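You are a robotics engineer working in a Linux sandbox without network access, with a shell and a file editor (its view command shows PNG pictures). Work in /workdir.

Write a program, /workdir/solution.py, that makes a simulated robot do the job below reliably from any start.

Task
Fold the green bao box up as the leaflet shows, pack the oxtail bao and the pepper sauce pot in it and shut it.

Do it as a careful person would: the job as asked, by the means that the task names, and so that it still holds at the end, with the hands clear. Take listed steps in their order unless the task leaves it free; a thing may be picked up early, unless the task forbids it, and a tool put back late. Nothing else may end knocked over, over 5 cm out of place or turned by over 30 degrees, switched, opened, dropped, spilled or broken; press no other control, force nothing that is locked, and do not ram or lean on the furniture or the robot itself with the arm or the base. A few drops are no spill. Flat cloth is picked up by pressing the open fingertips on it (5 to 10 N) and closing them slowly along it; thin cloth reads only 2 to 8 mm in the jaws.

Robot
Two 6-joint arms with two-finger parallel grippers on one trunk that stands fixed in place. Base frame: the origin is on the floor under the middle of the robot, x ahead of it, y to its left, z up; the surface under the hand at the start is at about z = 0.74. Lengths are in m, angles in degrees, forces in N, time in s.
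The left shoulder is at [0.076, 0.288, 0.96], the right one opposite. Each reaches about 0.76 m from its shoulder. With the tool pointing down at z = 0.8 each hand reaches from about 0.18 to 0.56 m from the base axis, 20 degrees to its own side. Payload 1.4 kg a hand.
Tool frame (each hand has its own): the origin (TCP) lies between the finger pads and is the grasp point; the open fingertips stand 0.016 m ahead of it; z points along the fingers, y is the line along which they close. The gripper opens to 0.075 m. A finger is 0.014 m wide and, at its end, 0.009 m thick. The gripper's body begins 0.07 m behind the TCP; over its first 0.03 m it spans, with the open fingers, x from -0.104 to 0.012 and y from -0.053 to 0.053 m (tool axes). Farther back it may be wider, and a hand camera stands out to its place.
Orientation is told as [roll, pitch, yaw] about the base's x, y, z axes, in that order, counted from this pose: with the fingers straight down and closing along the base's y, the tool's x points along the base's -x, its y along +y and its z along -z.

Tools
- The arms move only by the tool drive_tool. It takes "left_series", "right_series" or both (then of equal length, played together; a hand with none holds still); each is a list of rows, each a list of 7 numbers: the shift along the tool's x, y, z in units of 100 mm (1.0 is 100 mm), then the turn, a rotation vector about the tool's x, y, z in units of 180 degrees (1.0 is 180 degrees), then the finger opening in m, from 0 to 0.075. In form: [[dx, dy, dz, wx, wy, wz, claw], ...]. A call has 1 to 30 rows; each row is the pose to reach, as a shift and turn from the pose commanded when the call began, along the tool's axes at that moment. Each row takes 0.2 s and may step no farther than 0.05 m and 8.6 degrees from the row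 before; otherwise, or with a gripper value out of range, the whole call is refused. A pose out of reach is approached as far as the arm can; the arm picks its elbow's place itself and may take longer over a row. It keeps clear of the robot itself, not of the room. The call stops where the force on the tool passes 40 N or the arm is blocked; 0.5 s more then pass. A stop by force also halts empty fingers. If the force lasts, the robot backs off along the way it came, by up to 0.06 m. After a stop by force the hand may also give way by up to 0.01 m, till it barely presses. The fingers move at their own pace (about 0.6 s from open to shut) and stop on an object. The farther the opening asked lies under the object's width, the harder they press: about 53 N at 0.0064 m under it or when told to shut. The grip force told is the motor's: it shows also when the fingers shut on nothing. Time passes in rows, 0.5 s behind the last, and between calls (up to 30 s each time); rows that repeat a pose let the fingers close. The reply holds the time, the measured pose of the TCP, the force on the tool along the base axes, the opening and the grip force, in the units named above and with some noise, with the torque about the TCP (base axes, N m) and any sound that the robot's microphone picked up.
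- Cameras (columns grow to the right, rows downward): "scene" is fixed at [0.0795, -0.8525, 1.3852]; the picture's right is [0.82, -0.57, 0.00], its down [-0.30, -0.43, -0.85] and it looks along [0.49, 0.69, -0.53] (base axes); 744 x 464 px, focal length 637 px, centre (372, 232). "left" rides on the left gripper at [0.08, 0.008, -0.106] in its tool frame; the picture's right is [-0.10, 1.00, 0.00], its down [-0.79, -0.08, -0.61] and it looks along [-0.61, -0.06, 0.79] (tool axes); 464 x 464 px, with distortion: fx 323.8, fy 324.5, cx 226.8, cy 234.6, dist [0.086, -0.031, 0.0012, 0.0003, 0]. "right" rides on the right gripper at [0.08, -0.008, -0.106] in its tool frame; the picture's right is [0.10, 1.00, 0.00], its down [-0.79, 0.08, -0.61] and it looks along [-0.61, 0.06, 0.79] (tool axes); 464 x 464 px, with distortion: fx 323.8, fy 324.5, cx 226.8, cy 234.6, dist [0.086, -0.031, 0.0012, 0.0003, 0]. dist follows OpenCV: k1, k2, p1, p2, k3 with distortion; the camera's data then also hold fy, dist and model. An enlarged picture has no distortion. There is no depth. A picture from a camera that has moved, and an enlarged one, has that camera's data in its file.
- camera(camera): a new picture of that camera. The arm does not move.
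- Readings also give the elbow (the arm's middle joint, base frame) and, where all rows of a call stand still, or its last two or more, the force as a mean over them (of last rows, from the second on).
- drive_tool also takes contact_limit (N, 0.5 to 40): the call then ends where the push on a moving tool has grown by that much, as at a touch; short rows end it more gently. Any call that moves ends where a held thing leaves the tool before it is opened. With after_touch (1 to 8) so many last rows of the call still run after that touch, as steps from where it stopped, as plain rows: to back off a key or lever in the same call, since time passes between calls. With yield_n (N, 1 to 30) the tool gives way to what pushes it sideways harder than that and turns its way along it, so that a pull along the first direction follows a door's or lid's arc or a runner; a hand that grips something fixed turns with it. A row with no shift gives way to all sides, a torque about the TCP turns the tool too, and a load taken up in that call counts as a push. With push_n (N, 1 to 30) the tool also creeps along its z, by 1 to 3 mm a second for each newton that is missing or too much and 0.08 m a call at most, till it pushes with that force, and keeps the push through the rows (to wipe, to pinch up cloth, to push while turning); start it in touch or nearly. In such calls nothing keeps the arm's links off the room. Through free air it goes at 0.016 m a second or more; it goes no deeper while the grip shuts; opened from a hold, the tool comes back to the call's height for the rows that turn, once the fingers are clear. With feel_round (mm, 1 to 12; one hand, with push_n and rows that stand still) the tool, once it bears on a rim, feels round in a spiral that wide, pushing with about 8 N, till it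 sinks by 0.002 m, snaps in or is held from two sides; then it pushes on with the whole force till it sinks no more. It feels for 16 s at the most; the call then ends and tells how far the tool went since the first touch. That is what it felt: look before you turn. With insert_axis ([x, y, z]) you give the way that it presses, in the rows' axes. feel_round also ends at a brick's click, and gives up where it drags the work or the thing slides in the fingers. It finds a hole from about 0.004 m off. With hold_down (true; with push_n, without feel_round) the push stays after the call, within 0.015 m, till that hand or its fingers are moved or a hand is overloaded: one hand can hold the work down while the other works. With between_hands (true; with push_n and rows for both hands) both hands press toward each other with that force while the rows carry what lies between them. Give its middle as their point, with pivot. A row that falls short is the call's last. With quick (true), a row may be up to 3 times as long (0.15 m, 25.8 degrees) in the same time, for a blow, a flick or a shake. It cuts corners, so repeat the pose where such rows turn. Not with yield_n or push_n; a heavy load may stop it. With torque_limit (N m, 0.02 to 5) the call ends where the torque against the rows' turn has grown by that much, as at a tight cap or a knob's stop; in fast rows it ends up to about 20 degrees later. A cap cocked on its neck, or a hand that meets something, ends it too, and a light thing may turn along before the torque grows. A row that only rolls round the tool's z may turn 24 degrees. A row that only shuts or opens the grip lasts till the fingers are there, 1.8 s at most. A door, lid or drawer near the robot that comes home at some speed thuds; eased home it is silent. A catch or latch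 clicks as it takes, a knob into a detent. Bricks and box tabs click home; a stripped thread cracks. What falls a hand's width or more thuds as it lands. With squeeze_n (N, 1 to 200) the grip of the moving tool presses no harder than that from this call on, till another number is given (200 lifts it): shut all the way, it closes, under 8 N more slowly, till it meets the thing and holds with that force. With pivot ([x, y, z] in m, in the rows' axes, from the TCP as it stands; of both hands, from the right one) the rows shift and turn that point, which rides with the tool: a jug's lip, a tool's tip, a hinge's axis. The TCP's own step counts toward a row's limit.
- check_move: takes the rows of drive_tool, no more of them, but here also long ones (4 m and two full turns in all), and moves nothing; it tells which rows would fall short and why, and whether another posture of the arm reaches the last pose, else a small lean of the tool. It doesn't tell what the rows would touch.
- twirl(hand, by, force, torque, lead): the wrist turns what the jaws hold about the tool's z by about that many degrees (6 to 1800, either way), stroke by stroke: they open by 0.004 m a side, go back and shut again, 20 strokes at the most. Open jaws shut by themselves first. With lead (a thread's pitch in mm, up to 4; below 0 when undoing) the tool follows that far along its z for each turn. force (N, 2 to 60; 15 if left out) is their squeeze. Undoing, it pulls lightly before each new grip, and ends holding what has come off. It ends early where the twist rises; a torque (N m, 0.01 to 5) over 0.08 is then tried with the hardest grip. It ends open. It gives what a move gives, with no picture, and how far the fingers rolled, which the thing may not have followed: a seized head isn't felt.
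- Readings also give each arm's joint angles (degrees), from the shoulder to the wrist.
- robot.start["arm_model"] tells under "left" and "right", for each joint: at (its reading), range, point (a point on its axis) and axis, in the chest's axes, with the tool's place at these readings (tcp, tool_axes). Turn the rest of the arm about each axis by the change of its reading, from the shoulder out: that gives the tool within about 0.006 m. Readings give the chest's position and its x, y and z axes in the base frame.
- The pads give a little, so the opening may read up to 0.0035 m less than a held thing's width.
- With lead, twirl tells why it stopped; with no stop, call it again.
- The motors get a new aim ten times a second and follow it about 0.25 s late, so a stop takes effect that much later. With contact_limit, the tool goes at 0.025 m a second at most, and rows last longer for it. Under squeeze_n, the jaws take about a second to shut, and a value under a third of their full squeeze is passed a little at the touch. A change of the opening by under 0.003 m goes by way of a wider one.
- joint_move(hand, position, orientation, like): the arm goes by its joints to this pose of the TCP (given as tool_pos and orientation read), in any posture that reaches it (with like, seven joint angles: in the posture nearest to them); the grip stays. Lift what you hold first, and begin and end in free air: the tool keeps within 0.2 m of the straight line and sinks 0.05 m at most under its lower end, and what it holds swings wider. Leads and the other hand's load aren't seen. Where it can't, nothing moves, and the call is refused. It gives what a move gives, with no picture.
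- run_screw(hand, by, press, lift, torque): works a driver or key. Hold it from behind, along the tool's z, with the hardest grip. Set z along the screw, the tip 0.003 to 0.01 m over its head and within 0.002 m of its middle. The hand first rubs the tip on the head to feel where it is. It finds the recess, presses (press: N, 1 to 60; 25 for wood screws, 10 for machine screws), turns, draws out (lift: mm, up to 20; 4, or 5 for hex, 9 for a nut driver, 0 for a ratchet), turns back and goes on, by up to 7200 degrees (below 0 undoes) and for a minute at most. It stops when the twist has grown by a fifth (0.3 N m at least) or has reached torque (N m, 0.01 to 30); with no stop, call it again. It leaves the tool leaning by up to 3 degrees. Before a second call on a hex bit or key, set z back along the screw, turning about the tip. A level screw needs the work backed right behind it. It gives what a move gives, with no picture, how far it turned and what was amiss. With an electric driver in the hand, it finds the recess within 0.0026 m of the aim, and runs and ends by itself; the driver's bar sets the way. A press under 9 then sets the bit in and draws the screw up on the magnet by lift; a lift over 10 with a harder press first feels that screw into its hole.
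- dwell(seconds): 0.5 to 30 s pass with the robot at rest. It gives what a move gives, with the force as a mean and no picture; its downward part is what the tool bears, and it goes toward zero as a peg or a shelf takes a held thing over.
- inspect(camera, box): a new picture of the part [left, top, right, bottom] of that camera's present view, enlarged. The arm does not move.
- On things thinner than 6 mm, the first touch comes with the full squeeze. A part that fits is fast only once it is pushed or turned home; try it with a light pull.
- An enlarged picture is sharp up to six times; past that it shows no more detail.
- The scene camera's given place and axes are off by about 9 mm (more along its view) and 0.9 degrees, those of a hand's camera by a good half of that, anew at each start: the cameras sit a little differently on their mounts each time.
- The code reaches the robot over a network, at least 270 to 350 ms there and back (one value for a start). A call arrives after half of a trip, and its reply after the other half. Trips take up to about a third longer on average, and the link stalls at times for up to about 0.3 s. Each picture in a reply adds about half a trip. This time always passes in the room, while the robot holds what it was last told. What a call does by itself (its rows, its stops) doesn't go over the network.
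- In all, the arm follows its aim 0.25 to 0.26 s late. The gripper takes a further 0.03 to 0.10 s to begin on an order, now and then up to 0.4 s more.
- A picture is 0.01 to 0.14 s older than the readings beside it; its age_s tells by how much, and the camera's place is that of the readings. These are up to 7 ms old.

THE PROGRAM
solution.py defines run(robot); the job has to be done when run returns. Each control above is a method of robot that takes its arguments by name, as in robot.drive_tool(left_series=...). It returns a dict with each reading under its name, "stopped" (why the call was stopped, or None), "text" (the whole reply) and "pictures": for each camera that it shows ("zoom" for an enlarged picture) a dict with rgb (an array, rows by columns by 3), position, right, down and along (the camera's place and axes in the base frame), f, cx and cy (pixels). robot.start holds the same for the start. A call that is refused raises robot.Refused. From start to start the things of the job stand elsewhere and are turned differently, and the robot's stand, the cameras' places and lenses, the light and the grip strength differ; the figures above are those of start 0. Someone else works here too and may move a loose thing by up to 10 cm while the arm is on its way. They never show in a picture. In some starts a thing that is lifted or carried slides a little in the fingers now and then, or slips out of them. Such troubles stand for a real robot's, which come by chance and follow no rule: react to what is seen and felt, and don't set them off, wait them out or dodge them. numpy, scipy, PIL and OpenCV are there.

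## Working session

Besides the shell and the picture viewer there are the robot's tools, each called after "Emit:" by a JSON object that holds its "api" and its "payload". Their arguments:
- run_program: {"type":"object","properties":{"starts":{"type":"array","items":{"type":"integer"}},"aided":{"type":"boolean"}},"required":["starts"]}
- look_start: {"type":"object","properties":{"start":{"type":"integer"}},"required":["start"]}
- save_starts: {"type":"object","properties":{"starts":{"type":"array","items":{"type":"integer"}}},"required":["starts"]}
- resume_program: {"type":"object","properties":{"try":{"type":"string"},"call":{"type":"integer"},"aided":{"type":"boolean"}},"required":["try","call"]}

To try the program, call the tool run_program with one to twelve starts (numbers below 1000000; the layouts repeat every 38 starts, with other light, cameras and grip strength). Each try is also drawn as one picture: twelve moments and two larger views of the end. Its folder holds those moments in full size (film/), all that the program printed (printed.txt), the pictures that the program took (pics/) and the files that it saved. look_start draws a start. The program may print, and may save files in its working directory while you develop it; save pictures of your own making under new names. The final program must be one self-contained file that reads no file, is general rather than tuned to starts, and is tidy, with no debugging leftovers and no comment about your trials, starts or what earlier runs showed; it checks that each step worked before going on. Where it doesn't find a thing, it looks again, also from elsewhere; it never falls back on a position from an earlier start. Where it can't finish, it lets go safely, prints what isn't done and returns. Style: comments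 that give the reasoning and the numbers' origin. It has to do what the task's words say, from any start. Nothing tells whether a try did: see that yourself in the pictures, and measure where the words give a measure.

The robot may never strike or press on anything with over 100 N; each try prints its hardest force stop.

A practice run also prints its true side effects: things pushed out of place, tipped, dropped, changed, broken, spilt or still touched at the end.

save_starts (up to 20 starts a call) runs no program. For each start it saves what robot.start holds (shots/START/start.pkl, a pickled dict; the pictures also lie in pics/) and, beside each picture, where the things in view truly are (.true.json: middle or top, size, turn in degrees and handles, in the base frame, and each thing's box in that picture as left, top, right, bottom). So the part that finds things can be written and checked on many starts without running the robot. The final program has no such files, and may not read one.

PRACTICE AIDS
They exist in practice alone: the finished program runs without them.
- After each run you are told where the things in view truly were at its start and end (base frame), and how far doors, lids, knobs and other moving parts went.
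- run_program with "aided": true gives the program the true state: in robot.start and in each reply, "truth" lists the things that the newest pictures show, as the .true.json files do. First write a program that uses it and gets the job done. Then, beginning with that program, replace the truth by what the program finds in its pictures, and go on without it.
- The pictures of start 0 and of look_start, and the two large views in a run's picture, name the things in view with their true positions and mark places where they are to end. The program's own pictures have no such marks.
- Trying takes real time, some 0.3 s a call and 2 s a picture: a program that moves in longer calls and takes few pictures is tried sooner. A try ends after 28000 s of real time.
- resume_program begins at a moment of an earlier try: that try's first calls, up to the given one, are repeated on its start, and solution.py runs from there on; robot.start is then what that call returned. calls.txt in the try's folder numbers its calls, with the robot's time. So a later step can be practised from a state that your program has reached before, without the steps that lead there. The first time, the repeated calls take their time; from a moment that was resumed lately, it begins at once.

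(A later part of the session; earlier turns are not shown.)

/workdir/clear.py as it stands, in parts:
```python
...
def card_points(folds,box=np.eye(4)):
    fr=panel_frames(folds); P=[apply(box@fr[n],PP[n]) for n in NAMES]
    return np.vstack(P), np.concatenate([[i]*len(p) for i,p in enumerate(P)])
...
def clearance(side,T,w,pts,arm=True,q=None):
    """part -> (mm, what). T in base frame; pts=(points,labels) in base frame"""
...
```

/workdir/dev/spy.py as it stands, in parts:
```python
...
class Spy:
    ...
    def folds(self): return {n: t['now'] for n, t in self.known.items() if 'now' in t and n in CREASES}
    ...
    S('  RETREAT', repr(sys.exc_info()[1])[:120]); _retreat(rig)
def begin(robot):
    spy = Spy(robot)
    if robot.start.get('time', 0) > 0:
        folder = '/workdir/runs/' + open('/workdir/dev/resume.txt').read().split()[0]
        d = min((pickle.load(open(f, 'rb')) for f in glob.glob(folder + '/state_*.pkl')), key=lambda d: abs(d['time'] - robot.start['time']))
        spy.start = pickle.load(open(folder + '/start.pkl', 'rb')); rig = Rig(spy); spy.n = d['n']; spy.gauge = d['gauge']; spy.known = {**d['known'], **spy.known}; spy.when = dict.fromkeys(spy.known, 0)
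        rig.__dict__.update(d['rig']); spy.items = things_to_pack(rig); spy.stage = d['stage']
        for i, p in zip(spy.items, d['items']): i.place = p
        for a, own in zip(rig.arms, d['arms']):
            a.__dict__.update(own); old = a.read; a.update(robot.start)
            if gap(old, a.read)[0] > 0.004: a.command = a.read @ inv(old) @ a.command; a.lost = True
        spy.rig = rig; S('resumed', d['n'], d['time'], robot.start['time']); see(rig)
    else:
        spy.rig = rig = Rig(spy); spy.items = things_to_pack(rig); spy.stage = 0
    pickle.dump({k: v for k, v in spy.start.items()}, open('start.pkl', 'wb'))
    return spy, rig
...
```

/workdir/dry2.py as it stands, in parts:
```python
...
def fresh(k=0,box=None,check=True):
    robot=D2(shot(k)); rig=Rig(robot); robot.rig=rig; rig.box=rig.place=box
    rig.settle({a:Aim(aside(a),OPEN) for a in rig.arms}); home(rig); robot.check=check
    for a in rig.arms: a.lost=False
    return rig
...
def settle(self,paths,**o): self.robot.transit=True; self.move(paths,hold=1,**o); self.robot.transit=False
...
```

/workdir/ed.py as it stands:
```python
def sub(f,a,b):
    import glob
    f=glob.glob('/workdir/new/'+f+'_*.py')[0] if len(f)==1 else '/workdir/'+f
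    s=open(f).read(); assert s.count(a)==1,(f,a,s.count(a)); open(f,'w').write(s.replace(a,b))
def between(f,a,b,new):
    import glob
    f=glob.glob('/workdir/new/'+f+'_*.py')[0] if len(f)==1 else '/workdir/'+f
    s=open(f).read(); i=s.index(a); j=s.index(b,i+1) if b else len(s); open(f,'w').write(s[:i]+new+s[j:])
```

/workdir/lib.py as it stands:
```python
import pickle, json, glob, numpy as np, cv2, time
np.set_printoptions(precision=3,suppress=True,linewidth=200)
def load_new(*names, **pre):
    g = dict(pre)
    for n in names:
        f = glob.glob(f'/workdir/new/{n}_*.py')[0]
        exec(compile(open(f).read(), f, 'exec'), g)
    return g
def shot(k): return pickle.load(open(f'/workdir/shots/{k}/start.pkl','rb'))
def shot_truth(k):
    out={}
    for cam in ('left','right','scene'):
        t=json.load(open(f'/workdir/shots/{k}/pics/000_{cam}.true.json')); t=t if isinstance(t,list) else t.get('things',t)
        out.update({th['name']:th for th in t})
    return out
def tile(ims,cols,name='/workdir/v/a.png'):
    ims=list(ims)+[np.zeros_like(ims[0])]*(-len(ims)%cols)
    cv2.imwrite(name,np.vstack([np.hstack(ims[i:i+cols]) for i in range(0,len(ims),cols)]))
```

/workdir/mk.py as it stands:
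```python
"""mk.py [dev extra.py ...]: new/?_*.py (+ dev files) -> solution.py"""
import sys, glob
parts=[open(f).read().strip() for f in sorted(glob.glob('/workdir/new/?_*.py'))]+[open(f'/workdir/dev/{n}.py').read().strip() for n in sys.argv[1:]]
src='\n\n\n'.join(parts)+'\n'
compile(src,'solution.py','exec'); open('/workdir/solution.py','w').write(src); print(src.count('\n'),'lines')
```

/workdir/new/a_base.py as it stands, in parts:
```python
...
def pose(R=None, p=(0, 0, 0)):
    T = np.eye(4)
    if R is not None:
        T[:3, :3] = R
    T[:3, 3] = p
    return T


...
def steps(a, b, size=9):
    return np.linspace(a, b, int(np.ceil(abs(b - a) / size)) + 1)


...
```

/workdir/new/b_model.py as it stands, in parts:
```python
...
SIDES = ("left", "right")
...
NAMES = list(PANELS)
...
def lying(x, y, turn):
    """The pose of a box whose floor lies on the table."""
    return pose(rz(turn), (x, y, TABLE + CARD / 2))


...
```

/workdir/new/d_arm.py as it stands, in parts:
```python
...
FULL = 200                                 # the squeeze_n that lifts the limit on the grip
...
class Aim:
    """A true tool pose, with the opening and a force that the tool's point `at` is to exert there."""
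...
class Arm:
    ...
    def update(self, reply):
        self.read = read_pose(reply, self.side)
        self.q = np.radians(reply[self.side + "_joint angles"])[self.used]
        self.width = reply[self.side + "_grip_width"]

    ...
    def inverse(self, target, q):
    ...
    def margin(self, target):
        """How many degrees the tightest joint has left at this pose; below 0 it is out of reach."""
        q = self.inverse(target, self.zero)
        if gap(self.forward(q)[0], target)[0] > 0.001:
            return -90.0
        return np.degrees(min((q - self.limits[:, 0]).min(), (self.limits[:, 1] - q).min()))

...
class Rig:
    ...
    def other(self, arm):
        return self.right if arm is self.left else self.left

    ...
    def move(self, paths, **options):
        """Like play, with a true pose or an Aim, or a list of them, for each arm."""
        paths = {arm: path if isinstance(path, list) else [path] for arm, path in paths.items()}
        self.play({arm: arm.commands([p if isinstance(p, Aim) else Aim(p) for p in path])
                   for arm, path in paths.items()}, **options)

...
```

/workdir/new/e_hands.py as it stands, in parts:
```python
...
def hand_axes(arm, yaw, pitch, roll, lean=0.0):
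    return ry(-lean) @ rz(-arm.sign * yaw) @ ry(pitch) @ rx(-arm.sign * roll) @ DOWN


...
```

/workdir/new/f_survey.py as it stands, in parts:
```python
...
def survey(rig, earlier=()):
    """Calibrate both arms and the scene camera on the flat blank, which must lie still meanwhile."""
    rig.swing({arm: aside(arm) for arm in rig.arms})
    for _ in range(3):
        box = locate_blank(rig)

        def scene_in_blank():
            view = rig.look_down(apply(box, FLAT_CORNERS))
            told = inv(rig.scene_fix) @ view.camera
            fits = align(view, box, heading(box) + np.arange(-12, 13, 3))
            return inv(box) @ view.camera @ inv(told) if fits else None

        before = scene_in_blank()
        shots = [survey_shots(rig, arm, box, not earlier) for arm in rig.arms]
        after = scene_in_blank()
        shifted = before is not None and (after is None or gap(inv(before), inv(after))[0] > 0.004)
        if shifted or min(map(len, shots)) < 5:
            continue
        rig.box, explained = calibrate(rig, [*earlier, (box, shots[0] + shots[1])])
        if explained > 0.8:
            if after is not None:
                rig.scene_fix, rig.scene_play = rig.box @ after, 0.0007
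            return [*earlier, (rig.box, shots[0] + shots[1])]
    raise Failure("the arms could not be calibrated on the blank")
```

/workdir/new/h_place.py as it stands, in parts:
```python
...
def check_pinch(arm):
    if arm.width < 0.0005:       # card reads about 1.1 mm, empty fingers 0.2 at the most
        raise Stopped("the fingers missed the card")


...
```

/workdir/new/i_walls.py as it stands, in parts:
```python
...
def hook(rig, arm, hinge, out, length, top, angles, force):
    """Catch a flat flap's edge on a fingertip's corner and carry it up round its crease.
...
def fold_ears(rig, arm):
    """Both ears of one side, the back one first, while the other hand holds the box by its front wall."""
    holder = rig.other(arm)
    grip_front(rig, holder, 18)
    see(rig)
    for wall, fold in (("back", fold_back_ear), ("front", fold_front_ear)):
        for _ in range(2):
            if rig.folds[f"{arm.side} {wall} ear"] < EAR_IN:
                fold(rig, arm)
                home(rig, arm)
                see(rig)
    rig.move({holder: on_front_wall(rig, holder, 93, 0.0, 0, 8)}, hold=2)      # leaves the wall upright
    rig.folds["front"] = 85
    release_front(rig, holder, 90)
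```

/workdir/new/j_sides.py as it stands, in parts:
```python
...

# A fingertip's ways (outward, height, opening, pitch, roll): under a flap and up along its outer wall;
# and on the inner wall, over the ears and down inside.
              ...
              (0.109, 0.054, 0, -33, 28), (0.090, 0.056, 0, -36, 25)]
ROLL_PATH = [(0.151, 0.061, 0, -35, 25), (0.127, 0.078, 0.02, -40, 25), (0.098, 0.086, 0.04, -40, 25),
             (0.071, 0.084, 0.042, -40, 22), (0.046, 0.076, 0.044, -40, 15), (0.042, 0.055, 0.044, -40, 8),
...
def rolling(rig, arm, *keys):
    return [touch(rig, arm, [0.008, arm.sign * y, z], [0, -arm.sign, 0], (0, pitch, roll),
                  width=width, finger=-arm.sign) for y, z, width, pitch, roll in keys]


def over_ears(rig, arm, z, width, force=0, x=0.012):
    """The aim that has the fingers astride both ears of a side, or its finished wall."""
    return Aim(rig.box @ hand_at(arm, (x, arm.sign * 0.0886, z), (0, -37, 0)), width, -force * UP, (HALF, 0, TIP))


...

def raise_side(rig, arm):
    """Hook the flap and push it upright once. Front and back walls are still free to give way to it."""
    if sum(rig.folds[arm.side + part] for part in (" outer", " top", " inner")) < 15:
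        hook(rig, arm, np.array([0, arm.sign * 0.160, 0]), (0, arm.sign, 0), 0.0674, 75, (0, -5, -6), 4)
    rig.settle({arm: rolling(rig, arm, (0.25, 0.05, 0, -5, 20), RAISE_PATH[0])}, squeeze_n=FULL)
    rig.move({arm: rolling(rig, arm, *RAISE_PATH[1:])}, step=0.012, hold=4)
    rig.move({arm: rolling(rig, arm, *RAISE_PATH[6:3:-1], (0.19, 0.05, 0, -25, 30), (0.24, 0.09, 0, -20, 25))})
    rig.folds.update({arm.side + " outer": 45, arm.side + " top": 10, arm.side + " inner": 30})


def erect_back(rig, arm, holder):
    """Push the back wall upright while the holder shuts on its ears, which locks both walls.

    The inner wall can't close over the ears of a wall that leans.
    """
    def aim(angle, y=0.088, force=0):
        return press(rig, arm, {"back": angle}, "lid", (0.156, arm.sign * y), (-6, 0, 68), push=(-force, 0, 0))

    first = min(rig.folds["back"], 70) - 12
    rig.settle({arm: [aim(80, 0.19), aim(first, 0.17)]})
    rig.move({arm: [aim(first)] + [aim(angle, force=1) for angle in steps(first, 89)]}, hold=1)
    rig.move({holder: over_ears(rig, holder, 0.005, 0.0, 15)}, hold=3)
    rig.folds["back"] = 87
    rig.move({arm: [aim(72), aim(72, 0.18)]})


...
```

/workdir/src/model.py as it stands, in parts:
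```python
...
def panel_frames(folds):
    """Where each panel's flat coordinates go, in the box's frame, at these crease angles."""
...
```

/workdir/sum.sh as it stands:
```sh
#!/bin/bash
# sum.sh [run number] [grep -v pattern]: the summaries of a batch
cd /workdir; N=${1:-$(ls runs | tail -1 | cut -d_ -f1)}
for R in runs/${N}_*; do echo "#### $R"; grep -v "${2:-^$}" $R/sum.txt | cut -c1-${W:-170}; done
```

Emit:
{"api": "run_program", "payload": {"starts": [2,7,11,17], "aided": true}}

```text
start 2: the program ran to its end; ended at 820 s after 453 calls; force stops 0; side effects: none; picture: runs/078_start2/film.png
truly, at the start (base frame, m): green bao box middle [0.45, 0.201, 0.741], turned -93.0 degrees; oxtail bao middle [0.306, 0.426, 0.761], turned -159.0 degrees; green bao box inside top [0.454, 0.2, 0.742], turned -93.0 degrees; pepper sauce pot middle [0.203, -0.131, 0.756], turned -67.0 degrees; green bao box right front ear middle [0.356, 0.093, 0.741], turned to -0.0 degrees (shut 90.0, open 0.0); green bao box left front ear middle [0.369, 0.319, 0.741], turned to -0.0 degrees (shut 90.0, open 0.0); green bao box right inner wall middle [0.439, 0.005, 0.741], turned to 0.0 degrees (shut 90.0, open 0.0); green bao box right wall top middle [0.441, 0.041, 0.741], turned to 0.0 degrees (shut 90.0, open 0.0); green bao box front wall middle [0.361, 0.206, 0.741], turned to 0.0 degrees (shut 90.0, open 0.0); green bao box right outer wall middle [0.443, 0.076, 0.741], turned to -0.0 degrees (shut 90.0, open 0.0); green bao box left wall top middle [0.459, 0.361, 0.741], turned to 0.0 degrees (shut 90.0, open 0.0); green bao box left outer wall middle [0.457, 0.325, 0.741], turned to -0.0 degrees (shut 90.0, open 0.0); green bao box left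 inner wall middle [0.461, 0.396, 0.741], turned to 0.0 degrees (shut 90.0, open 0.0); green bao box right back ear middle [0.532, 0.083, 0.741], turned to 0.0 degrees (shut 90.0, open 0.0); green bao box left back ear middle [0.545, 0.309, 0.741], turned to 0.0 degrees (shut 90.0, open 0.0); green bao box back wall middle [0.54, 0.196, 0.741], turned to -0.0 degrees (shut 90.0, open 0.0)
truly, at the end (base frame, m): green bao box middle [0.414, 0.006, 0.741], turned -87.0 degrees; oxtail bao middle [0.404, 0.499, 0.761], turned 179.0 degrees; green bao box inside top [0.418, 0.006, 0.742], turned -87.0 degrees; pepper sauce pot middle [0.37, -0.407, 0.756], turned -80.0 degrees; green bao box left inner wall middle [0.405, 0.173, 0.775], turned to 73.1 degrees (shut 90.0, open 0.0); green bao box left lid wing middle [0.522, 0.119, 0.849], turned to -0.2 degrees (shut 90.0, open 0.0); green bao box right inner wall middle [0.424, -0.189, 0.741], turned to 0.1 degrees (shut 90.0, open 0.0); green bao box left wall top middle [0.406, 0.166, 0.742], turned to 9.3 degrees (shut 90.0, open 0.0); green bao box right wall top middle [0.422, -0.154, 0.741], turned to 0.0 degrees (shut 90.0, open 0.0); green bao box left front ear middle [0.375, 0.094, 0.775], turned to 86.5 degrees (shut 90.0, open 0.0); green bao box left back ear middle [0.458, 0.098, 0.781], turned to 87.2 degrees (shut 90.0, open 0.0); green bao box right front ear middle [0.384, -0.085, 0.775], turned to 87.2 degrees (shut 90.0, open 0.0); green bao box right lid wing middle [0.533, -0.096, 0.849], turned to 0.2 degrees (shut 90.0, open 0.0); green bao box left outer wall middle [0.407, 0.13, 0.741], turned to 0.1 degrees (shut 90.0, open 0.0); green bao box right outer wall middle [0.42, -0.118, 0.741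], turned to 0.0 degrees (shut 90.0, open 0.0); green bao box right back ear middle [0.467, -0.082, 0.781], turned to 85.7 degrees (shut 90.0, open 0.0)
truly, parts that move: green bao box right front ear turns from 90 (shut) to 0 (open) degrees: -0 at the start, -8.7 to 164.2 on the way, 87.2 at the end; green bao box left front ear turns from 90 (shut) to 0 (open) degrees: -0 at the start, -8.7 to 163.1 on the way, 86.5 at the end; green bao box right inner wall turns from 90 (shut) to 0 (open) degrees: 0 at the start, -0.2 to 0.6 on the way, 0.1 at the end; green bao box right wall top turns from 90 (shut) to 0 (open) degrees: 0 at the start, -0.5 to 0.6 on the way, 0 at the end; green bao box front wall turns from 90 (shut) to 0 (open) degrees: 0 at the start, 0 to 145.2 on the way, 85.2 at the end; green bao box right outer wall turns from 90 (shut) to 0 (open) degrees: -0 at the start, -0.7 to 2 on the way, 0 at the end; green bao box left wall top turns from 90 (shut) to 0 (open) degrees: 0 at the start, -0.5 to 22.8 on the way, 9.3 at the end; green bao box left outer wall turns from 90 (shut) to 0 (open) degrees: -0 at the start, -0.5 to 6.5 on the way, 0.1 at the end

start 7: the program ran to its end; ended at 824 s after 403 calls; force stops 0; side effects: none; picture: runs/078_start7/film.png
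truly, at the start (base frame, m): green bao box middle [0.461, 0.032, 0.741], turned -50.0 degrees; oxtail bao middle [0.371, 0.298, 0.761], turned -170.0 degrees; green bao box inside top [0.464, 0.034, 0.742], turned -50.0 degrees; pepper sauce pot middle [0.402, -0.215, 0.756], turned -87.0 degrees; green bao box left inner wall middle [0.335, 0.181, 0.741], turned to 0.0 degrees (shut 90.0, open 0.0); green bao box left wall top middle [0.357, 0.154, 0.741], turned to 0.0 degrees (shut 90.0, open 0.0); green bao box left outer wall middle [0.381, 0.127, 0.741], turned to -0.0 degrees (shut 90.0, open 0.0); green bao box left back ear middle [0.455, 0.175, 0.741], turned to 0.0 degrees (shut 90.0, open 0.0); green bao box left front ear middle [0.321, 0.061, 0.741], turned to -0.0 degrees (shut 90.0, open 0.0); green bao box left lid wing middle [0.528, 0.229, 0.741], turned to 0.0 degrees (shut 90.0, open 0.0); green bao box back wall middle [0.529, 0.09, 0.741], turned to -0.0 degrees (shut 90.0, open 0.0); green bao box front wall middle [0.393, -0.026, 0.741], turned to 0.0 degrees (shut 90.0, open 0.0); green bao box lid middle [0.597, 0.147, 0.741], turned to -0.0 degrees (shut 90.0, open 0.0); square allspice jar middle [0.545, -0.72, 0.79], turned -82.0 degrees; green bao box tuck flap middle [0.662, 0.202, 0.741], turned to -0.0 degrees (shut 90.0, open 0.0); green bao box right back ear middle [0.601, 0.002, 0.741], turned to 0.0 degrees (shut 90.0, open 0.0)
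truly, at the end (base frame, m): green bao box middle [0.419, 0.003, 0.741], turned -88.0 degrees; oxtail bao middle [0.409, 0.494, 0.761], turned 179.0 degrees; green bao box inside top [0.423, 0.003, 0.742], turned -88.0 degrees; pepper sauce pot middle [0.37, -0.411, 0.756], turned -87.0 degrees; green bao box left inner wall middle [0.414, 0.18, 0.771], turned to 57.7 degrees (shut 90.0, open 0.0); green bao box right inner wall middle [0.425, -0.193, 0.741], turned to 0.1 degrees (shut 90.0, open 0.0); green bao box left lid wing middle [0.53, 0.114, 0.849], turned to 1.2 degrees (shut 90.0, open 0.0); green bao box left wall top middle [0.415, 0.163, 0.741], turned to 5.6 degrees (shut 90.0, open 0.0); green bao box right wall top middle [0.424, -0.158, 0.741], turned to 0.0 degrees (shut 90.0, open 0.0); green bao box left front ear middle [0.383, 0.091, 0.775], turned to 86.8 degrees (shut 90.0, open 0.0); green bao box right lid wing middle [0.537, -0.102, 0.849], turned to 0.1 degrees (shut 90.0, open 0.0); green bao box right front ear middle [0.388, -0.088, 0.775], turned to 87.8 degrees (shut 90.0, open 0.0); green bao box left back ear middle [0.466, 0.094, 0.781], turned to 86.7 degrees (shut 90.0, open 0.0); green bao box left outer wall middle [0.416, 0.127, 0.741], turned to 0.0 degrees (shut 90.0, open 0.0); green bao box right outer wall middle [0.423, -0.122, 0.741], turned to 0.0 degrees (shut 90.0, open 0.0); green bao box right back ear middle [0.471, -0.085, 0.781], turned to 88.9 degrees (shut 90.0, open 0.0)
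truly, parts that move: green bao box left inner wall turns from 90 (shut) to 0 (open) degrees: 0 at the start, 0 to 125 on the way, 57.7 at the end; green bao box left wall top turns from 90 (shut) to 0 (open) degrees: 0 at the start, -0.4 to 21.7 on the way, 5.6 at the end; green bao box left outer wall turns from 90 (shut) to 0 (open) degrees: -0 at the start, -0.6 to 4.8 on the way, 0 at the end; green bao box left back ear turns from 90 (shut) to 0 (open) degrees: 0 at the start, -14.2 to 163.1 on the way, 86.7 at the end; green bao box left front ear turns from 90 (shut) to 0 (open) degrees: -0 at the start, -8.2 to 164.6 on the way, 86.8 at the end; green bao box left lid wing turns from 90 (shut) to 0 (open) degrees: 0 at the start, -31.8 to 53.7 on the way, 1.2 at the end; green bao box back wall turns from 90 (shut) to 0 (open) degrees: -0 at the start, -0.1 to 147.4 on the way, 62 at the end; green bao box front wall turns from 90 (shut) to 0 (open) degrees: 0 at the start, -0.2 to 144.9 on the way, 84.9 at the end

start 11: the program ran to its end; ended at 843 s after 406 calls; force stops 0; side effects: none; picture: runs/078_start11/film.png
truly, at the start (base frame, m): green bao box middle [0.453, -0.028, 0.741], turned -79.0 degrees; oxtail bao middle [0.588, 0.203, 0.761], turned 63.0 degrees; green bao box inside top [0.456, -0.027, 0.742], turned -79.0 degrees; pepper sauce pot middle [0.563, -0.352, 0.756], turned 124.0 degrees; green bao box left inner wall middle [0.414, 0.164, 0.741], turned to 0.0 degrees (shut 90.0, open 0.0); green bao box left wall top middle [0.421, 0.129, 0.741], turned to 0.0 degrees (shut 90.0, open 0.0); square allspice jar middle [0.595, -0.82, 0.79], turned -82.0 degrees; green bao box right inner wall middle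 [0.491, -0.22, 0.741], turned to 0.0 degrees (shut 90.0, open 0.0); green bao box left outer wall middle [0.428, 0.094, 0.741], turned to -0.0 degrees (shut 90.0, open 0.0); green bao box left front ear middle [0.344, 0.066, 0.741], turned to -0.0 degrees (shut 90.0, open 0.0)
truly, at the end (base frame, m): green bao box middle [0.415, 0.014, 0.741], turned -85.0 degrees; oxtail bao middle [0.392, 0.506, 0.761], turned -2.0 degrees; green bao box inside top [0.419, 0.014, 0.742], turned -85.0 degrees; pepper sauce pot middle [0.376, -0.4, 0.756], turned 125.0 degrees; green bao box left inner wall middle [0.401, 0.189, 0.774], turned to 57.5 degrees (shut 90.0, open 0.0); green bao box left lid wing middle [0.52, 0.13, 0.849], turned to 0.7 degrees (shut 90.0, open 0.0); green bao box right inner wall middle [0.431, -0.181, 0.741], turned to 0.2 degrees (shut 90.0, open 0.0); green bao box left wall top middle [0.402, 0.173, 0.744], turned to 6.6 degrees (shut 90.0, open 0.0); green bao box right wall top middle [0.428, -0.146, 0.741], turned to 0.4 degrees (shut 90.0, open 0.0); green bao box left front ear middle [0.374, 0.1, 0.775], turned to 87.2 degrees (shut 90.0, open 0.0); green bao box left back ear middle [0.457, 0.107, 0.781], turned to 86.5 degrees (shut 90.0, open 0.0); green bao box right front ear middle [0.389, -0.078, 0.775], turned to 87.4 degrees (shut 90.0, open 0.0); green bao box left outer wall middle [0.405, 0.138, 0.742], turned to 1.9 degrees (shut 90.0, open 0.0); green bao box right lid wing middle [0.537, -0.085, 0.849], turned to 0.2 degrees (shut 90.0, open 0.0); green bao box right outer wall middle [0.425, -0.111, 0.741], turned to 0.0 degrees (shut 90.0, open 0.0); green bao box right back ear middle [0.471, -0.072, 0.781], turned to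 87.1 degrees (shut 90.0, open 0.0)
truly, parts that move: green bao box left inner wall turns from 90 (shut) to 0 (open) degrees: 0 at the start, 0 to 122.7 on the way, 57.5 at the end; green bao box left wall top turns from 90 (shut) to 0 (open) degrees: 0 at the start, -0.5 to 24 on the way, 6.6 at the end; green bao box right inner wall turns from 90 (shut) to 0 (open) degrees: 0 at the start, 0 to 0.6 on the way, 0.2 at the end; green bao box left outer wall turns from 90 (shut) to 0 (open) degrees: -0 at the start, -0.7 to 8.9 on the way, 1.9 at the end; green bao box left front ear turns from 90 (shut) to 0 (open) degrees: -0 at the start, -8.9 to 163.8 on the way, 87.2 at the end; green bao box front wall turns from 90 (shut) to 0 (open) degrees: 0 at the start, 0 to 145.3 on the way, 85.3 at the end; green bao box right front ear turns from 90 (shut) to 0 (open) degrees: -0 at the start, -8.9 to 163.7 on the way, 87.4 at the end; green bao box left back ear turns from 90 (shut) to 0 (open) degrees: 0 at the start, -15.2 to 163.2 on the way, 86.5 at the end

start 17: the program ran to its end; ended at 926 s after 449 calls; force stops 0; side effects: none; picture: runs/078_start17/film.png
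truly, at the start (base frame, m): green bao box middle [0.394, -0.063, 0.741], turned -122.0 degrees; oxtail bao middle [0.534, 0.359, 0.761], turned 162.0 degrees; green bao box inside top [0.398, -0.065, 0.742], turned -122.0 degrees; pepper sauce pot middle [0.417, -0.415, 0.756], turned 165.0 degrees; green bao box right outer wall middle [0.329, -0.169, 0.741], turned to -0.0 degrees (shut 90.0, open 0.0); green bao box right front ear middle [0.26, -0.113, 0.741], turned to -0.0 degrees (shut 90.0, open 0.0); green bao box right wall top middle [0.31, -0.199, 0.741], turned to 0.0 degrees (shut 90.0, open 0.0); green bao box right inner wall middle [0.292, -0.229, 0.741], turned to 0.0 degrees (shut 90.0, open 0.0); green bao box front wall middle [0.318, -0.016, 0.741], turned to 0.0 degrees (shut 90.0, open 0.0); green bao box right back ear middle [0.41, -0.205, 0.741], turned to 0.0 degrees (shut 90.0, open 0.0); green bao box back wall middle [0.47, -0.11, 0.741], turned to -0.0 degrees (shut 90.0, open 0.0); green bao box right lid wing middle [0.49, -0.248, 0.741], turned to 0.0 degrees (shut 90.0, open 0.0); green bao box left front ear middle [0.379, 0.08, 0.741], turned to -0.0 degrees (shut 90.0, open 0.0); green bao box left outer wall middle [0.459, 0.043, 0.741], turned to -0.0 degrees (shut 90.0, open 0.0); green bao box lid middle [0.546, -0.156, 0.741], turned to -0.0 degrees (shut 90.0, open 0.0); green bao box left back ear middle [0.528, -0.012, 0.741], turned to 0.0 degrees (shut 90.0, open 0.0)
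truly, at the end (base frame, m): green bao box middle [0.423, 0.004, 0.741], turned -85.0 degrees; oxtail bao middle [0.407, 0.498, 0.761], turned 150.0 degrees; green bao box inside top [0.427, 0.004, 0.742], turned -85.0 degrees; pepper sauce pot middle [0.37, -0.411, 0.756], turned 165.0 degrees; green bao box left inner wall middle [0.406, 0.18, 0.771], turned to 59.0 degrees (shut 90.0, open 0.0); green bao box left lid wing middle [0.523, 0.122, 0.851], turned to 0.8 degrees (shut 90.0, open 0.0); green bao box right inner wall middle [0.441, -0.191, 0.741], turned to 0.0 degrees (shut 90.0, open 0.0); green bao box left wall top middle [0.408, 0.164, 0.741], turned to 5.9 degrees (shut 90.0, open 0.0); green bao box right wall top middle [0.438, -0.155, 0.741], turned to 0.0 degrees (shut 90.0, open 0.0); green bao box left front ear middle [0.381, 0.09, 0.775], turned to 86.9 degrees (shut 90.0, open 0.0); green bao box right front ear middle [0.398, -0.088, 0.775], turned to 87.5 degrees (shut 90.0, open 0.0); green bao box left back ear middle [0.462, 0.098, 0.781], turned to 87.5 degrees (shut 90.0, open 0.0); green bao box left outer wall middle [0.411, 0.128, 0.741], turned to 0.0 degrees (shut 90.0, open 0.0); green bao box right lid wing middle [0.543, -0.093, 0.851], turned to 0.2 degrees (shut 90.0, open 0.0); green bao box right outer wall middle [0.435, -0.12, 0.741], turned to 0.0 degrees (shut 90.0, open 0.0); green bao box right back ear middle [0.479, -0.08, 0.781], turned to 88.8 degrees (shut 90.0, open 0.0)
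truly, parts that move: green bao box right outer wall turns from 90 (shut) to 0 (open) degrees: -0 at the start, -0.3 to 2.1 on the way, 0 at the end; green bao box right front ear turns from 90 (shut) to 0 (open) degrees: -0 at the start, -8.6 to 163.4 on the way, 87.5 at the end; green bao box right wall top turns from 90 (shut) to 0 (open) degrees: 0 at the start, -0.5 to 0.7 on the way, 0 at the end; green bao box right inner wall turns from 90 (shut) to 0 (open) degrees: 0 at the start, -0.1 to 0.6 on the way, 0 at the end; green bao box front wall turns from 90 (shut) to 0 (open) degrees: 0 at the start, 0 to 145.1 on the way, 85.1 at the end; green bao box right back ear turns from 90 (shut) to 0 (open) degrees: 0 at the start, -14.6 to 163.8 on the way, 88.8 at the end; green bao box back wall turns from 90 (shut) to 0 (open) degrees: -0 at the start, -0 to 147.7 on the way, 63.8 at the end; green bao box right lid wing turns from 90 (shut) to 0 (open) degrees: 0 at the start, 0 to 0.2 on the way, 0.2 at the end
```

```bash
cd /workdir && W=160 ./sum.sh "" "STAGE\|item\|find_blank"
```

```text
#### runs/078_start11
#38    calib med 1.188 over 6: 0 max 3.195 prior 2.464
#38 survey 16 (454,-36,10.1) true (453,-28,11.0) scene fix [0.022, 1.241]
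#73   see (453,-36,10.3)  
#73 drag  t=130 real=215
#82   see (382,10,13.1)  
#124    calib med 1.18 over 6: 0 max 5.16 prior 2.343
#124 survey 17 (382,11,12.9) true (381,17,14.0) scene fix [0.021, 1.15]
#128   see (381,11,12.9)  
#128 raise_back  t=248 real=409
#142   see (381,11,12.6) lw=23 
#142 raise_back  t=280 real=464
#163   see (381,11,13.3) back=43 lw=1 
#163 overfold_back  t=323 real=546
#176   see (379,10,13.7) back=85 lbe=-2 
#176 drag  t=358 real=608
#185   see (398,1,3.0)  
#185 drag  t=379 real=649
#193   see (403,-0,0.5)  
#193 overfold_front  t=396 real=680
#208   see (404,-0,0.5) front=34 back=80 
#208 overfold_front  t=427 real=732
#219   see (404,-0,0.8) front=85 rfe=-1 
#219 fold_ears right t=457 real=783
#226   see (405,-0,0.6)  
#238   see (414,11,4.9) back=82 rbe=30 
#250   see (413,9,3.7) back=59 rbe=87 
#259   see (414,9,3.6) rfe=88 
#265   see (415,9,4.0)  
#265 fold_ears left t=548 real=1009
#272   see (414,8,4.2)  
#284   see (414,8,3.9) lbe=87 
#293   see (415,8,3.7) lfe=87 
#299   see (415,8,3.7)  
#299 fold_side left t=611 real=1171
#305   see (415,8,3.4)  
#319   see (415,8,3.4) lt=10 li=63 
#326   see (415,8,3.4) li=67 
#331   see (416,8,3.4)  
#331 fold_side left t=679 real=1299
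#337   see (415,8,3.4)  
#344   see (415,8,3.4) li=70 
#351   see (416,8,3.8) lt=7 li=56 
#356   see (415,7,3.4)  
#356 fold_side left t=733 real=1391
#362   see (415,7,3.4)  
#369   see (415,7,3.4) lt=10 li=72 
#376   see (415,7,3.4)  
#381   see (415,7,3.4)  
#381 fold_side left t=787 real=1480
#387   see (415,7,3.4)  
#394   see (415,7,3.4)  
#401   see (415,7,3.4) lt=7 li=58 
#406   see (415,7,3.4)  
#406 FAILED Failure('the left side wall is not locked') t=842 real=1573
#406   RETREAT Failure('the left side wall is not locked')
#### runs/078_start17
#44    calib med 0.932 over 6: 5 max 21.94 prior 2.223
#44 survey 18 (389,-60,-31.7) true (394,-63,-32.0) scene fix [0.026, 0.502]
#79   see (389,-60,-31.2)  
#79 drag  t=135 real=225
#90   see (390,132,-33.5)  
#90 drag  t=163 real=284
#100   see (372,127,-8.6)  
#100 drag  t=187 real=335
#109   see (362,125,5.4)  
#109 drag  t=207 real=374
#120   see (368,27,13.4)  
#120 drag  t=233 real=427
#128   see (374,19,14.3)  
#170    calib med 0.925 over 6: 10 max 28.792 prior 2.304
#170 survey 16 (374,18,14.1) true (380,16,14.0) scene fix [0.024, 0.402]
#174   see (374,17,14.0)  
#174 raise_back  t=346 real=601
#188   see (374,17,14.0) lw=23 
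#188 raise_back  t=378 real=654
#209   see (374,19,14.4) back=42 lw=1 
#209 overfold_back  t=421 real=735
#222   see (374,19,14.4) back=85 lbe=-2 
#222 drag  t=456 real=795
#231   see (399,5,3.2)  
#231 drag  t=476 real=832
#240   see (402,2,1.6)  
#240 overfold_front  t=495 real=864
#255   see (403,-0,1.6) front=35 back=80 
#255 overfold_front  t=526 real=917
#266   see (404,-0,1.6) front=85 rfe=-1 
#266 fold_ears right t=554 real=968
#273   see (407,1,2.3)  
#285   see (412,6,5.1) back=72 rbe=81 
#293   see (411,5,4.8) back=62 rbe=89 
#302   see (412,5,4.6) rfe=88 
#308   see (413,5,5.1)  
#308 fold_ears left t=631 real=1164
#315   see (412,6,5.4)  
#327   see (412,6,5.4) lbe=88 
#336   see (413,5,4.8) lfe=87 
#342   see (414,6,5.1)  
#342 fold_side left t=694 real=1322
#348   see (414,6,5.3)  
#362   see (415,5,5.1) lt=9 li=66 
#369   see (415,5,5.1) lt=6 li=52 
#374   see (415,5,5.1)  
#374 fold_side left t=761 real=1437
#380   see (415,5,5.4)  
#387   see (415,5,5.4)  
#394   see (415,5,5.7) lt=9 li=72 
#399   see (415,5,5.1)  
#399 fold_side left t=815 real=1526
#405   see (415,5,5.6)  
#412   see (415,5,5.6) lt=6 li=57 
#419   see (415,5,5.5)  
#424   see (415,5,5.4)  
#424 fold_side left t=870 real=1626
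#430   see (417,6,5.7)  
#437   see (417,6,5.7) lt=9 li=74 
#444   see (417,6,5.7) lt=6 li=59 
#449   see (416,6,5.5)  
#449 FAILED Failure('the left side wall is not locked') t=924 real=1716
#449   RETREAT Failure('the left side wall is not locked')
#### runs/078_start2
#36 survey 15 (447,199,-3.1) true (450,201,-3.7) scene fix [0.012, 0.642]
#130   see (447,199,-2.9)  
#130 drag  t=146 real=269
#142   see (363,12,14.6)  
#142 drag  t=174 real=329
#150   see (376,15,15.2)  
#192    calib med 1.141 over 6: 0 max 3.383 prior 2.788
#192 survey 17 (374,17,15.3) true (377,17,15.0) scene fix [0.01, 0.859]
#196   see (374,17,14.9)  
#196 raise_back  t=284 real=503
#210   see (374,17,14.9) lw=22 
#210 raise_back  t=316 real=555
#231   see (374,19,15.9) back=43 lw=1 
#231 overfold_back  t=358 real=634
#244   see (373,18,16.3) back=84 
#244 drag  t=392 real=695
#252   see (401,4,2.2)  
#252 overfold_front  t=411 real=727
#267   see (401,4,2.5) front=37 back=78 
#267 overfold_front  t=441 real=779
#278   see (401,4,2.5) front=85 rfe=-1 
#278 fold_ears right t=470 real=829
#285   see (402,4,2.3)  
#297   see (404,7,3.4) back=62 rbe=86 
#306   see (405,7,4.0) rfe=88 
#312   see (406,8,4.1)  
#312 fold_ears left t=532 real=992
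#319   see (406,7,3.6)  
#331   see (406,7,3.6) lbe=88 
#340   see (407,7,3.1) lfe=87 
#346   see (408,6,2.8)  
#346 fold_side left t=593 real=1149
#352   see (409,7,3.1)  
#366   see (409,6,2.8) lt=9 li=64 
#373   see (409,6,2.8) li=68 
#378   see (409,6,2.8)  
#378 fold_side left t=660 real=1279
#384   see (409,7,3.2)  
#391   see (410,7,3.1) li=70 
#398   see (410,6,2.8)  
#403   see (409,6,3.1)  
#403 fold_side left t=713 real=1372
#409   see (410,7,3.4)  
#416   see (410,7,3.4)  
#423   see (410,7,3.4)  
#428   see (410,7,3.1)  
#428 fold_side left t=766 real=1464
#434   see (411,7,3.1)  
#441   see (411,7,3.1) lt=6 li=58 
#448   see (411,7,3.1) lt=9 li=73 
#453   see (410,7,3.1)  
#453 FAILED Failure('the left side wall is not locked') t=819 real=1557
#453   RETREAT Failure('the left side wall is not locked')
#### runs/078_start7
#38    calib med 1.111 over 6: 0 max 4.113 prior 1.736
#38 survey 16 (458,34,40.6) true (461,32,40.0) scene fix [0.027, 0.62]
#73   see (458,34,40.9)  
#73 drag  t=127 real=212
#76     drag:910 None {'right hand out of reach, approached as far as the arm can': "row 22 (row 22: the arm would meet the robot's body; short by 0.003 m and 0
#78     drag:910 None {'right hand out of reach, approached as far as the arm can': "row 4 (row 4: the arm would meet the robot's body; short by 0.004 m and 0.0
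#84   see (384,12,16.9)  
#126    calib med 1.158 over 6: 0 max 3.971 prior 2.031
#126 survey 16 (382,12,16.6) true (387,10,16.0) scene fix [0.027, 0.599]
#130   see (382,12,17.0)  
#130 raise_back  t=250 real=419
#144   see (382,12,17.0) lw=24 
#144 raise_back  t=281 real=474
#165   see (382,13,17.3) back=44 lw=2 
#165 overfold_back  t=324 real=555
#178   see (381,12,18.0) back=84 
#178 drag  t=359 real=614
#186   see (400,2,2.2)  
#186 overfold_front  t=378 real=648
#201   see (401,2,3.2) front=35 back=79 
#201 overfold_front  t=408 real=699
#212   see (402,2,2.8) front=85 rfe=-1 
#212 fold_ears right t=437 real=752
#219   see (404,2,3.7)  
#231   see (410,9,6.5) back=73 rbe=78 
#239   see (410,8,5.9) back=64 rbe=89 
#248   see (410,8,5.7) rfe=88 
#254   see (411,8,6.3)  
#254 drag  t=515 real=953
#262   see (408,2,2.2)  
#262 fold_ears left t=532 real=981
#269   see (407,3,2.6)  
#281   see (407,3,2.6) back=60 lbe=87 
#290   see (408,3,2.0) lfe=87 
#296   see (411,4,2.5)  
#296 fold_side left t=594 real=1139
#302   see (412,5,2.6)  
#316   see (412,5,2.3) lt=9 li=65 
#323   see (412,5,2.3) li=69 
#328   see (412,4,2.2)  
#328 fold_side left t=660 real=1271
#334   see (413,4,2.3)  
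#341   see (413,4,2.3) lt=6 li=54 
#348   see (413,4,2.6) li=56 
#353   see (413,5,2.5)  
#353 fold_side left t=714 real=1368
#359   see (414,5,2.6)  
#366   see (414,5,2.6)  
#373   see (414,5,2.6)  
#378   see (414,5,2.5)  
#378 fold_side left t=768 real=1465
#384   see (414,5,2.6)  
#391   see (415,5,2.4)  
#398   see (415,5,2.3)  
#403   see (415,5,2.2)  
#403 FAILED Failure('the left side wall is not locked') t=822 real=1564
#403   RETREAT Failure('the left side wall is not locked')
```

```bash
cd /workdir && python3 - <<'E'
from ed import *
between('j','# A fingertip','ROLL_PATH = ','''# The inner finger's way with the inner wall, over the ears and down: outward, height, opening, pitch, roll.
''')
between('j','def raise_side','def erect_back','''def raise_side(rig, arm):
    """Bend the inner wall up, pinch it, and stand the flap upright once, while the ears can still give way."""
    names = [arm.side + part for part in (" outer", " top", " inner")]
    outer, top, inner = (rig.folds[name] for name in names)
    if outer + top + inner < 20:
        hook(rig, arm, np.array([0, arm.sign * 0.160, 0]), (0, arm.sign, 0), 0.0674, 75, (0, -5, -6), 4)
        rig.folds.update(zip(names, (0, 7, 26)))
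        return rig.move({arm: rolling(rig, arm, (0.24, 0.09, 0.0, -20, 25))})

    def aim(outer, grip=None, out=0.052):
        frame = panel_frames(dict(zip(names, (outer, top, inner + 5))))[names[2]]
        twist = np.interp(outer + top + inner, (30, 90), (-10, -30))       # keeps the hand off the lid
        return Aim(rig.box @ frame @ pose(hand_axes(arm, twist, 0, 90), (-0.01, arm.sign * (0.1625 + out), 0)), grip)

    rig.settle({arm: [aim(outer + 10, 0.03, 0.12), aim(outer, 0.024, 0.095)]}, squeeze_n=FULL)
    rig.move({arm: aim(outer)}, step=0.012)
    rig.move({arm: aim(outer, 0.0)}, hold=5, squeeze_n=35)
    check_pinch(arm)
    rig.move({arm: [aim(angle) for angle in steps(outer, 92)]}, step=0.015, hold=4)
    rig.move({arm: [aim(angle) for angle in steps(92, 50, 15)]})
    rig.move({arm: [aim(50, 0.03)] * 4 + [aim(50, out=0.1)]}, squeeze_n=FULL)
    rig.folds[names[0]] = 48


''')
sub('j','''    for _ in range(2):
        if rig.folds[arm.side + " outer"] < 30:''','''    for _ in range(3):
        if rig.folds[arm.side + " outer"] < 30:''')
sub('dev/spy.py',"def begin(robot):","""_repeat = repeat; MAX_TRIES = 9
def repeat(rig, what, done, step, *arguments, tries=4): _repeat(rig, what, done, step, *arguments, tries=min(tries, MAX_TRIES))
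def begin(robot):""")
open('/workdir/dev/once.py','w').write('MAX_TRIES = 1\n')
open('/workdir/dev/twice.py','w').write('MAX_TRIES = 2\n')
E
python3 mk.py spy truth once; python3 dry2.py 0.005 0.005 4 "side" | sed -n '/side walls/,/pack the/p' | cut -c1-200; echo 078_start2 > dev/resume.txt
```

```text
1727 lines
== fold and lock the side walls
#110 {'left card': '4 tip-1-left inner'} hook:29 < raise_side:30 < fold_side:94
#121 {'arms': '-25 j6-j6'} raise_side:43 < fold_side:94 < fold_sides:38
#122 {'arms': '-26 j6-link'} raise_side:44 < fold_side:94 < fold_sides:38
#146 {'right card': '3 tip+1-right inner'} hook:29 < raise_side:30 < fold_side:94
#157 {'arms': '-26 j6-motor'} raise_side:43 < fold_side:94 < fold_sides:38
#158 {'arms': '-26 j6-motor'} raise_side:44 < fold_side:94 < fold_sides:38
   192 s
== pack the bao and the pot
```

```bash
cd /workdir && cat > t1.py <<'E'
from dry2 import *
rig=fresh(0,lying(.41,0,2),False)
for arm in rig.arms[:1]:
  holder=rig.other(arm); H=over_ears(rig,holder,.005,.014).target
  names = [arm.side + part for part in (" outer", " top", " inner")]
  for back in (60,85):
   for outer in (0,30,60,72,80,90):
    out=[]
    for twist in (-10,-20,-30):
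        f=dict(front=85,back=back,**{s+w:88 for s in SIDES for w in (' front ear',' back ear')}); f.update(zip(names,(outer,7,28)))
        frame = panel_frames(f)[names[2]]
        T=rig.box @ frame @ pose(hand_axes(arm, twist, 0, 90), (-0.01, arm.sign * (0.1625 + .052), 0))
        P,I=C.card_points(f,rig.box); keep=np.array([NAMES[i] not in names for i in I]) if max(I)<len(NAMES) else None
        q=arm.inverse(T,arm.zero); c=C.clearance(arm.side,T,.03,(P[P[:,0]>rig.box[0,3]+.058],I[P[:,0]>rig.box[0,3]+.058]),True,q); n=min(c,key=lambda k:c[k][0])
        out.append('%d: %s | %.0f %s-%s m%.0f'%(twist,C.between(T,.03,H,.014),c[n][0],n,c[n][1],arm.margin(T)))
    print(back,outer,' ;; '.join(out))
E
python3 t1.py
```

```text
60 0 -10: finger-1-body 169 | 2 tip+1-table m33 ;; -20: finger-1-body 166 | 2 tip+1-table m35 ;; -30: finger-1-body 163 | 2 tip+1-table m32
60 30 -10: body-link 155 | 54 body-left wing m59 ;; -20: body-body 150 | 58 tip+1-table m47 ;; -30: body-body 147 | 58 tip+1-table m37
60 60 -10: body-j6 72 | 51 body-lid m38 ;; -20: body-j6 71 | 63 body-tuck m51 ;; -30: j6-j6 68 | 64 tip+1-left back ear m60
60 72 -10: motor-j6 41 | 45 body-lid m24 ;; -20: j6-j6 36 | 58 body-lid m36 ;; -30: j6-j6 28 | 64 tip+1-left back ear m49
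60 80 -10: motor-j6 20 | 41 body-lid m12 ;; -20: j6-j6 9 | 54 body-lid m25 ;; -30: j6-j6 -0 | 65 tip+1-left back ear m39
60 90 -10: motor-j6 -7 | 36 body-lid m-8 ;; -20: motor-j6 -25 | 45 body-lid m9 ;; -30: j6-j6 -22 | 58 body-lid m23
85 0 -10: finger-1-body 169 | 2 tip+1-table m33 ;; -20: finger-1-body 166 | 2 tip+1-table m35 ;; -30: finger-1-body 163 | 2 tip+1-table m32
85 30 -10: body-link 155 | 26 body-left wing m59 ;; -20: body-body 150 | 39 finger-1-left wing m47 ;; -30: body-body 147 | 51 finger-1-left wing m37
85 60 -10: body-j6 72 | -6 body-tuck m38 ;; -20: body-j6 71 | 6 body-tuck m51 ;; -30: j6-j6 68 | 19 body-tuck m60
85 72 -10: motor-j6 41 | -6 body-tuck m24 ;; -20: j6-j6 36 | 6 body-tuck m36 ;; -30: j6-j6 28 | 18 body-tuck m49
85 80 -10: motor-j6 20 | -7 body-lid m12 ;; -20: j6-j6 9 | 5 body-tuck m25 ;; -30: j6-j6 -0 | 17 body-tuck m39
85 90 -10: motor-j6 -7 | -8 body-lid m-8 ;; -20: motor-j6 -25 | 5 body-lid m9 ;; -30: j6-j6 -22 | 16 body-lid m23
```

```bash
cd /workdir && python3 - <<'E'
from ed import *
sub('j','''        frame = panel_frames(dict(zip(names, (outer, top, inner + 5))))[names[2]]
        twist = np.interp(outer + top + inner, (30, 90), (-10, -30))       # keeps the hand off the lid
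''','''        bent = min(inner + 5, max(103, first + top + inner + 5) - outer - top)      # keeps off the other hand
        frame = panel_frames(dict(zip(names, (outer, top, bent))))[names[2]]
        twist = np.interp(outer + top + inner, (30, 90), (-10, -36))                # and off the lid
''')
sub('j','outer, top, inner = (rig.folds[name] for name in names)\n    if outer + top + inner < 20','first, top, inner = (rig.folds[name] for name in names)\n    if first + top + inner < 20')
between('j','    rig.settle({arm: [aim(outer + 10','    rig.move({arm: [aim(50, 0.03)]','''    rig.settle({arm: [aim(first + 10, 0.03, 0.12), aim(first, 0.024, 0.095)]}, squeeze_n=FULL)
    rig.move({arm: aim(first)}, step=0.012)
    rig.move({arm: aim(first, 0.0)}, hold=5, squeeze_n=35)
    check_pinch(arm)
    rig.move({arm: [aim(angle) for angle in steps(first, 88)]}, step=0.015, hold=4)
    rig.move({arm: [aim(angle) for angle in steps(88, 50, 15)]})
''')
sub('j','rig.folds[names[0]] = 48','rig.folds[names[0]] = 45')
E
python3 mk.py spy truth once; python3 dry2.py 0.005 0.005 4 "side" | sed -n '/side walls/,/pack the/p' | cut -c1-200
```

```text
1728 lines
== fold and lock the side walls
#110 {'left card': '4 tip-1-left inner'} hook:29 < raise_side:30 < fold_side:95
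#146 {'right card': '3 tip+1-right inner'} hook:29 < raise_side:30 < fold_side:95
   189 s
== pack the bao and the pot
```

Emit:
{"api": "resume_program", "payload": {"try": "078_start2", "call": 346, "aided": true}}

```text
start 2: the program ran to its end; ended at 673 s after 40 calls; force stops 1, the hardest at 40 N; side effects: none; picture: runs/079_start2/film.png
truly, at the start (base frame, m): green bao box middle [0.45, 0.201, 0.741], turned -93.0 degrees; oxtail bao middle [0.306, 0.426, 0.761], turned -159.0 degrees; green bao box inside top [0.454, 0.2, 0.742], turned -93.0 degrees; pepper sauce pot middle [0.203, -0.131, 0.756], turned -67.0 degrees; green bao box right front ear middle [0.356, 0.093, 0.741], turned to -0.0 degrees (shut 90.0, open 0.0); green bao box left front ear middle [0.369, 0.319, 0.741], turned to -0.0 degrees (shut 90.0, open 0.0); green bao box right inner wall middle [0.439, 0.005, 0.741], turned to 0.0 degrees (shut 90.0, open 0.0); green bao box right wall top middle [0.441, 0.041, 0.741], turned to 0.0 degrees (shut 90.0, open 0.0); green bao box front wall middle [0.361, 0.206, 0.741], turned to 0.0 degrees (shut 90.0, open 0.0); green bao box right outer wall middle [0.443, 0.076, 0.741], turned to -0.0 degrees (shut 90.0, open 0.0); green bao box left wall top middle [0.459, 0.361, 0.741], turned to 0.0 degrees (shut 90.0, open 0.0); green bao box left outer wall middle [0.457, 0.325, 0.741], turned to -0.0 degrees (shut 90.0, open 0.0); green bao box left inner wall middle [0.461, 0.396, 0.741], turned to 0.0 degrees (shut 90.0, open 0.0); green bao box right back ear middle [0.532, 0.083, 0.741], turned to 0.0 degrees (shut 90.0, open 0.0); green bao box left back ear middle [0.545, 0.309, 0.741], turned to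 0.0 degrees (shut 90.0, open 0.0); green bao box back wall middle [0.54, 0.196, 0.741], turned to -0.0 degrees (shut 90.0, open 0.0)
truly, at the end (base frame, m): green bao box middle [0.401, -0.035, 0.741], turned -76.0 degrees; oxtail bao middle [0.405, 0.498, 0.761], turned 179.0 degrees; green bao box inside top [0.405, -0.034, 0.742], turned -76.0 degrees; pepper sauce pot middle [0.37, -0.406, 0.756], turned -80.0 degrees; green bao box left inner wall middle [0.362, 0.123, 0.812], turned to 25.5 degrees (shut 90.0, open 0.0); green bao box right front ear middle [0.39, -0.13, 0.775], turned to 86.9 degrees (shut 90.0, open 0.0); green bao box left wall top middle [0.365, 0.109, 0.78], turned to 8.3 degrees (shut 90.0, open 0.0); green bao box right inner wall middle [0.449, -0.225, 0.741], turned to 0.1 degrees (shut 90.0, open 0.0); green bao box right wall top middle [0.441, -0.19, 0.741], turned to 0.0 degrees (shut 90.0, open 0.0); green bao box right outer wall middle [0.432, -0.156, 0.741], turned to 0.2 degrees (shut 90.0, open 0.0); green bao box left outer wall middle [0.372, 0.08, 0.76], turned to 33.7 degrees (shut 90.0, open 0.0); green bao box left back ear middle [0.459, 0.096, 0.741], turned to 0.4 degrees (shut 90.0, open 0.0); green bao box front wall middle [0.344, -0.049, 0.774], turned to 84.9 degrees (shut 90.0, open 0.0); green bao box left front ear middle [0.346, 0.044, 0.775], turned to 86.4 degrees (shut 90.0, open 0.0); green bao box right back ear middle [0.514, -0.123, 0.741], turned to 0.8 degrees (shut 90.0, open 0.0); green bao box left lid wing middle [0.548, 0.113, 0.741], turned to 0.4 degrees (shut 90.0, open 0.0)
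truly, parts that move: green bao box right front ear turns from 90 (shut) to 0 (open) degrees: -0 at the start, -7.8 to 163.1 on the way, 86.9 at the end; green bao box left front ear turns from 90 (shut) to 0 (open) degrees: -0 at the start, -7.8 to 163.6 on the way, 86.4 at the end; green bao box right inner wall turns from 90 (shut) to 0 (open) degrees: 0 at the start, -0.2 to 0.2 on the way, 0.1 at the end; green bao box right wall top turns from 90 (shut) to 0 (open) degrees: 0 at the start, -0.2 to 0 on the way, 0 at the end; green bao box front wall turns from 90 (shut) to 0 (open) degrees: 0 at the start, 0 to 144.7 on the way, 84.9 at the end; green bao box right outer wall turns from 90 (shut) to 0 (open) degrees: -0 at the start, -0.1 to 0.3 on the way, 0.2 at the end; green bao box left wall top turns from 90 (shut) to 0 (open) degrees: 0 at the start, -0.6 to 22.4 on the way, 8.3 at the end; green bao box left outer wall turns from 90 (shut) to 0 (open) degrees: -0 at the start, -0.1 to 72 on the way, 33.7 at the end
```

```bash
cd /workdir && W=200 ./sum.sh
```

```text
#### runs/079_start2
#346 resumed 346 593.4 586.0
#349   see (408,8,3.1) lbe=0 rbe=0 
#349 STAGE fold and lock the side walls
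#349 fold_side left t=586 real=1119
#355   see (408,8,3.1) back=0 
#367   see (408,8,3.1) lt=6 li=24 
#377   see (409,10,2.8) lo=34 lt=8 
#378   RETREAT Stopped('a pose was out of reach')
#381     home:642 stopped in row 13 (left hand): the force on the tool passed its limit at 40 N (the readings are from after the stop); the commanded pose is now the measured one {'stops so far': '1, 
#381 FAILED Stopped('stopped in row 13 (left hand): the force on the tool passed its limit at 40 N (the readings are from after the stop); the commanded pose is now the measured one') t=660 real=1287
#381   RETREAT Stopped('stopped in row 13 (left hand): the force on the tool passed its limit at 40 N (the readings are from after the 
#382     retreat:653 None {'stops so far': '1, the hardest at 40 N'}
#383     retreat:653 None {'stops so far': '1, the hardest at 40 N'}
#384     home:642 None {'stops so far': '1, the hardest at 40 N'}
#385     home:642 None {'stops so far': '1, the hardest at 40 N'}
#386     home:642 None {'stops so far': '1, the hardest at 40 N'}
```

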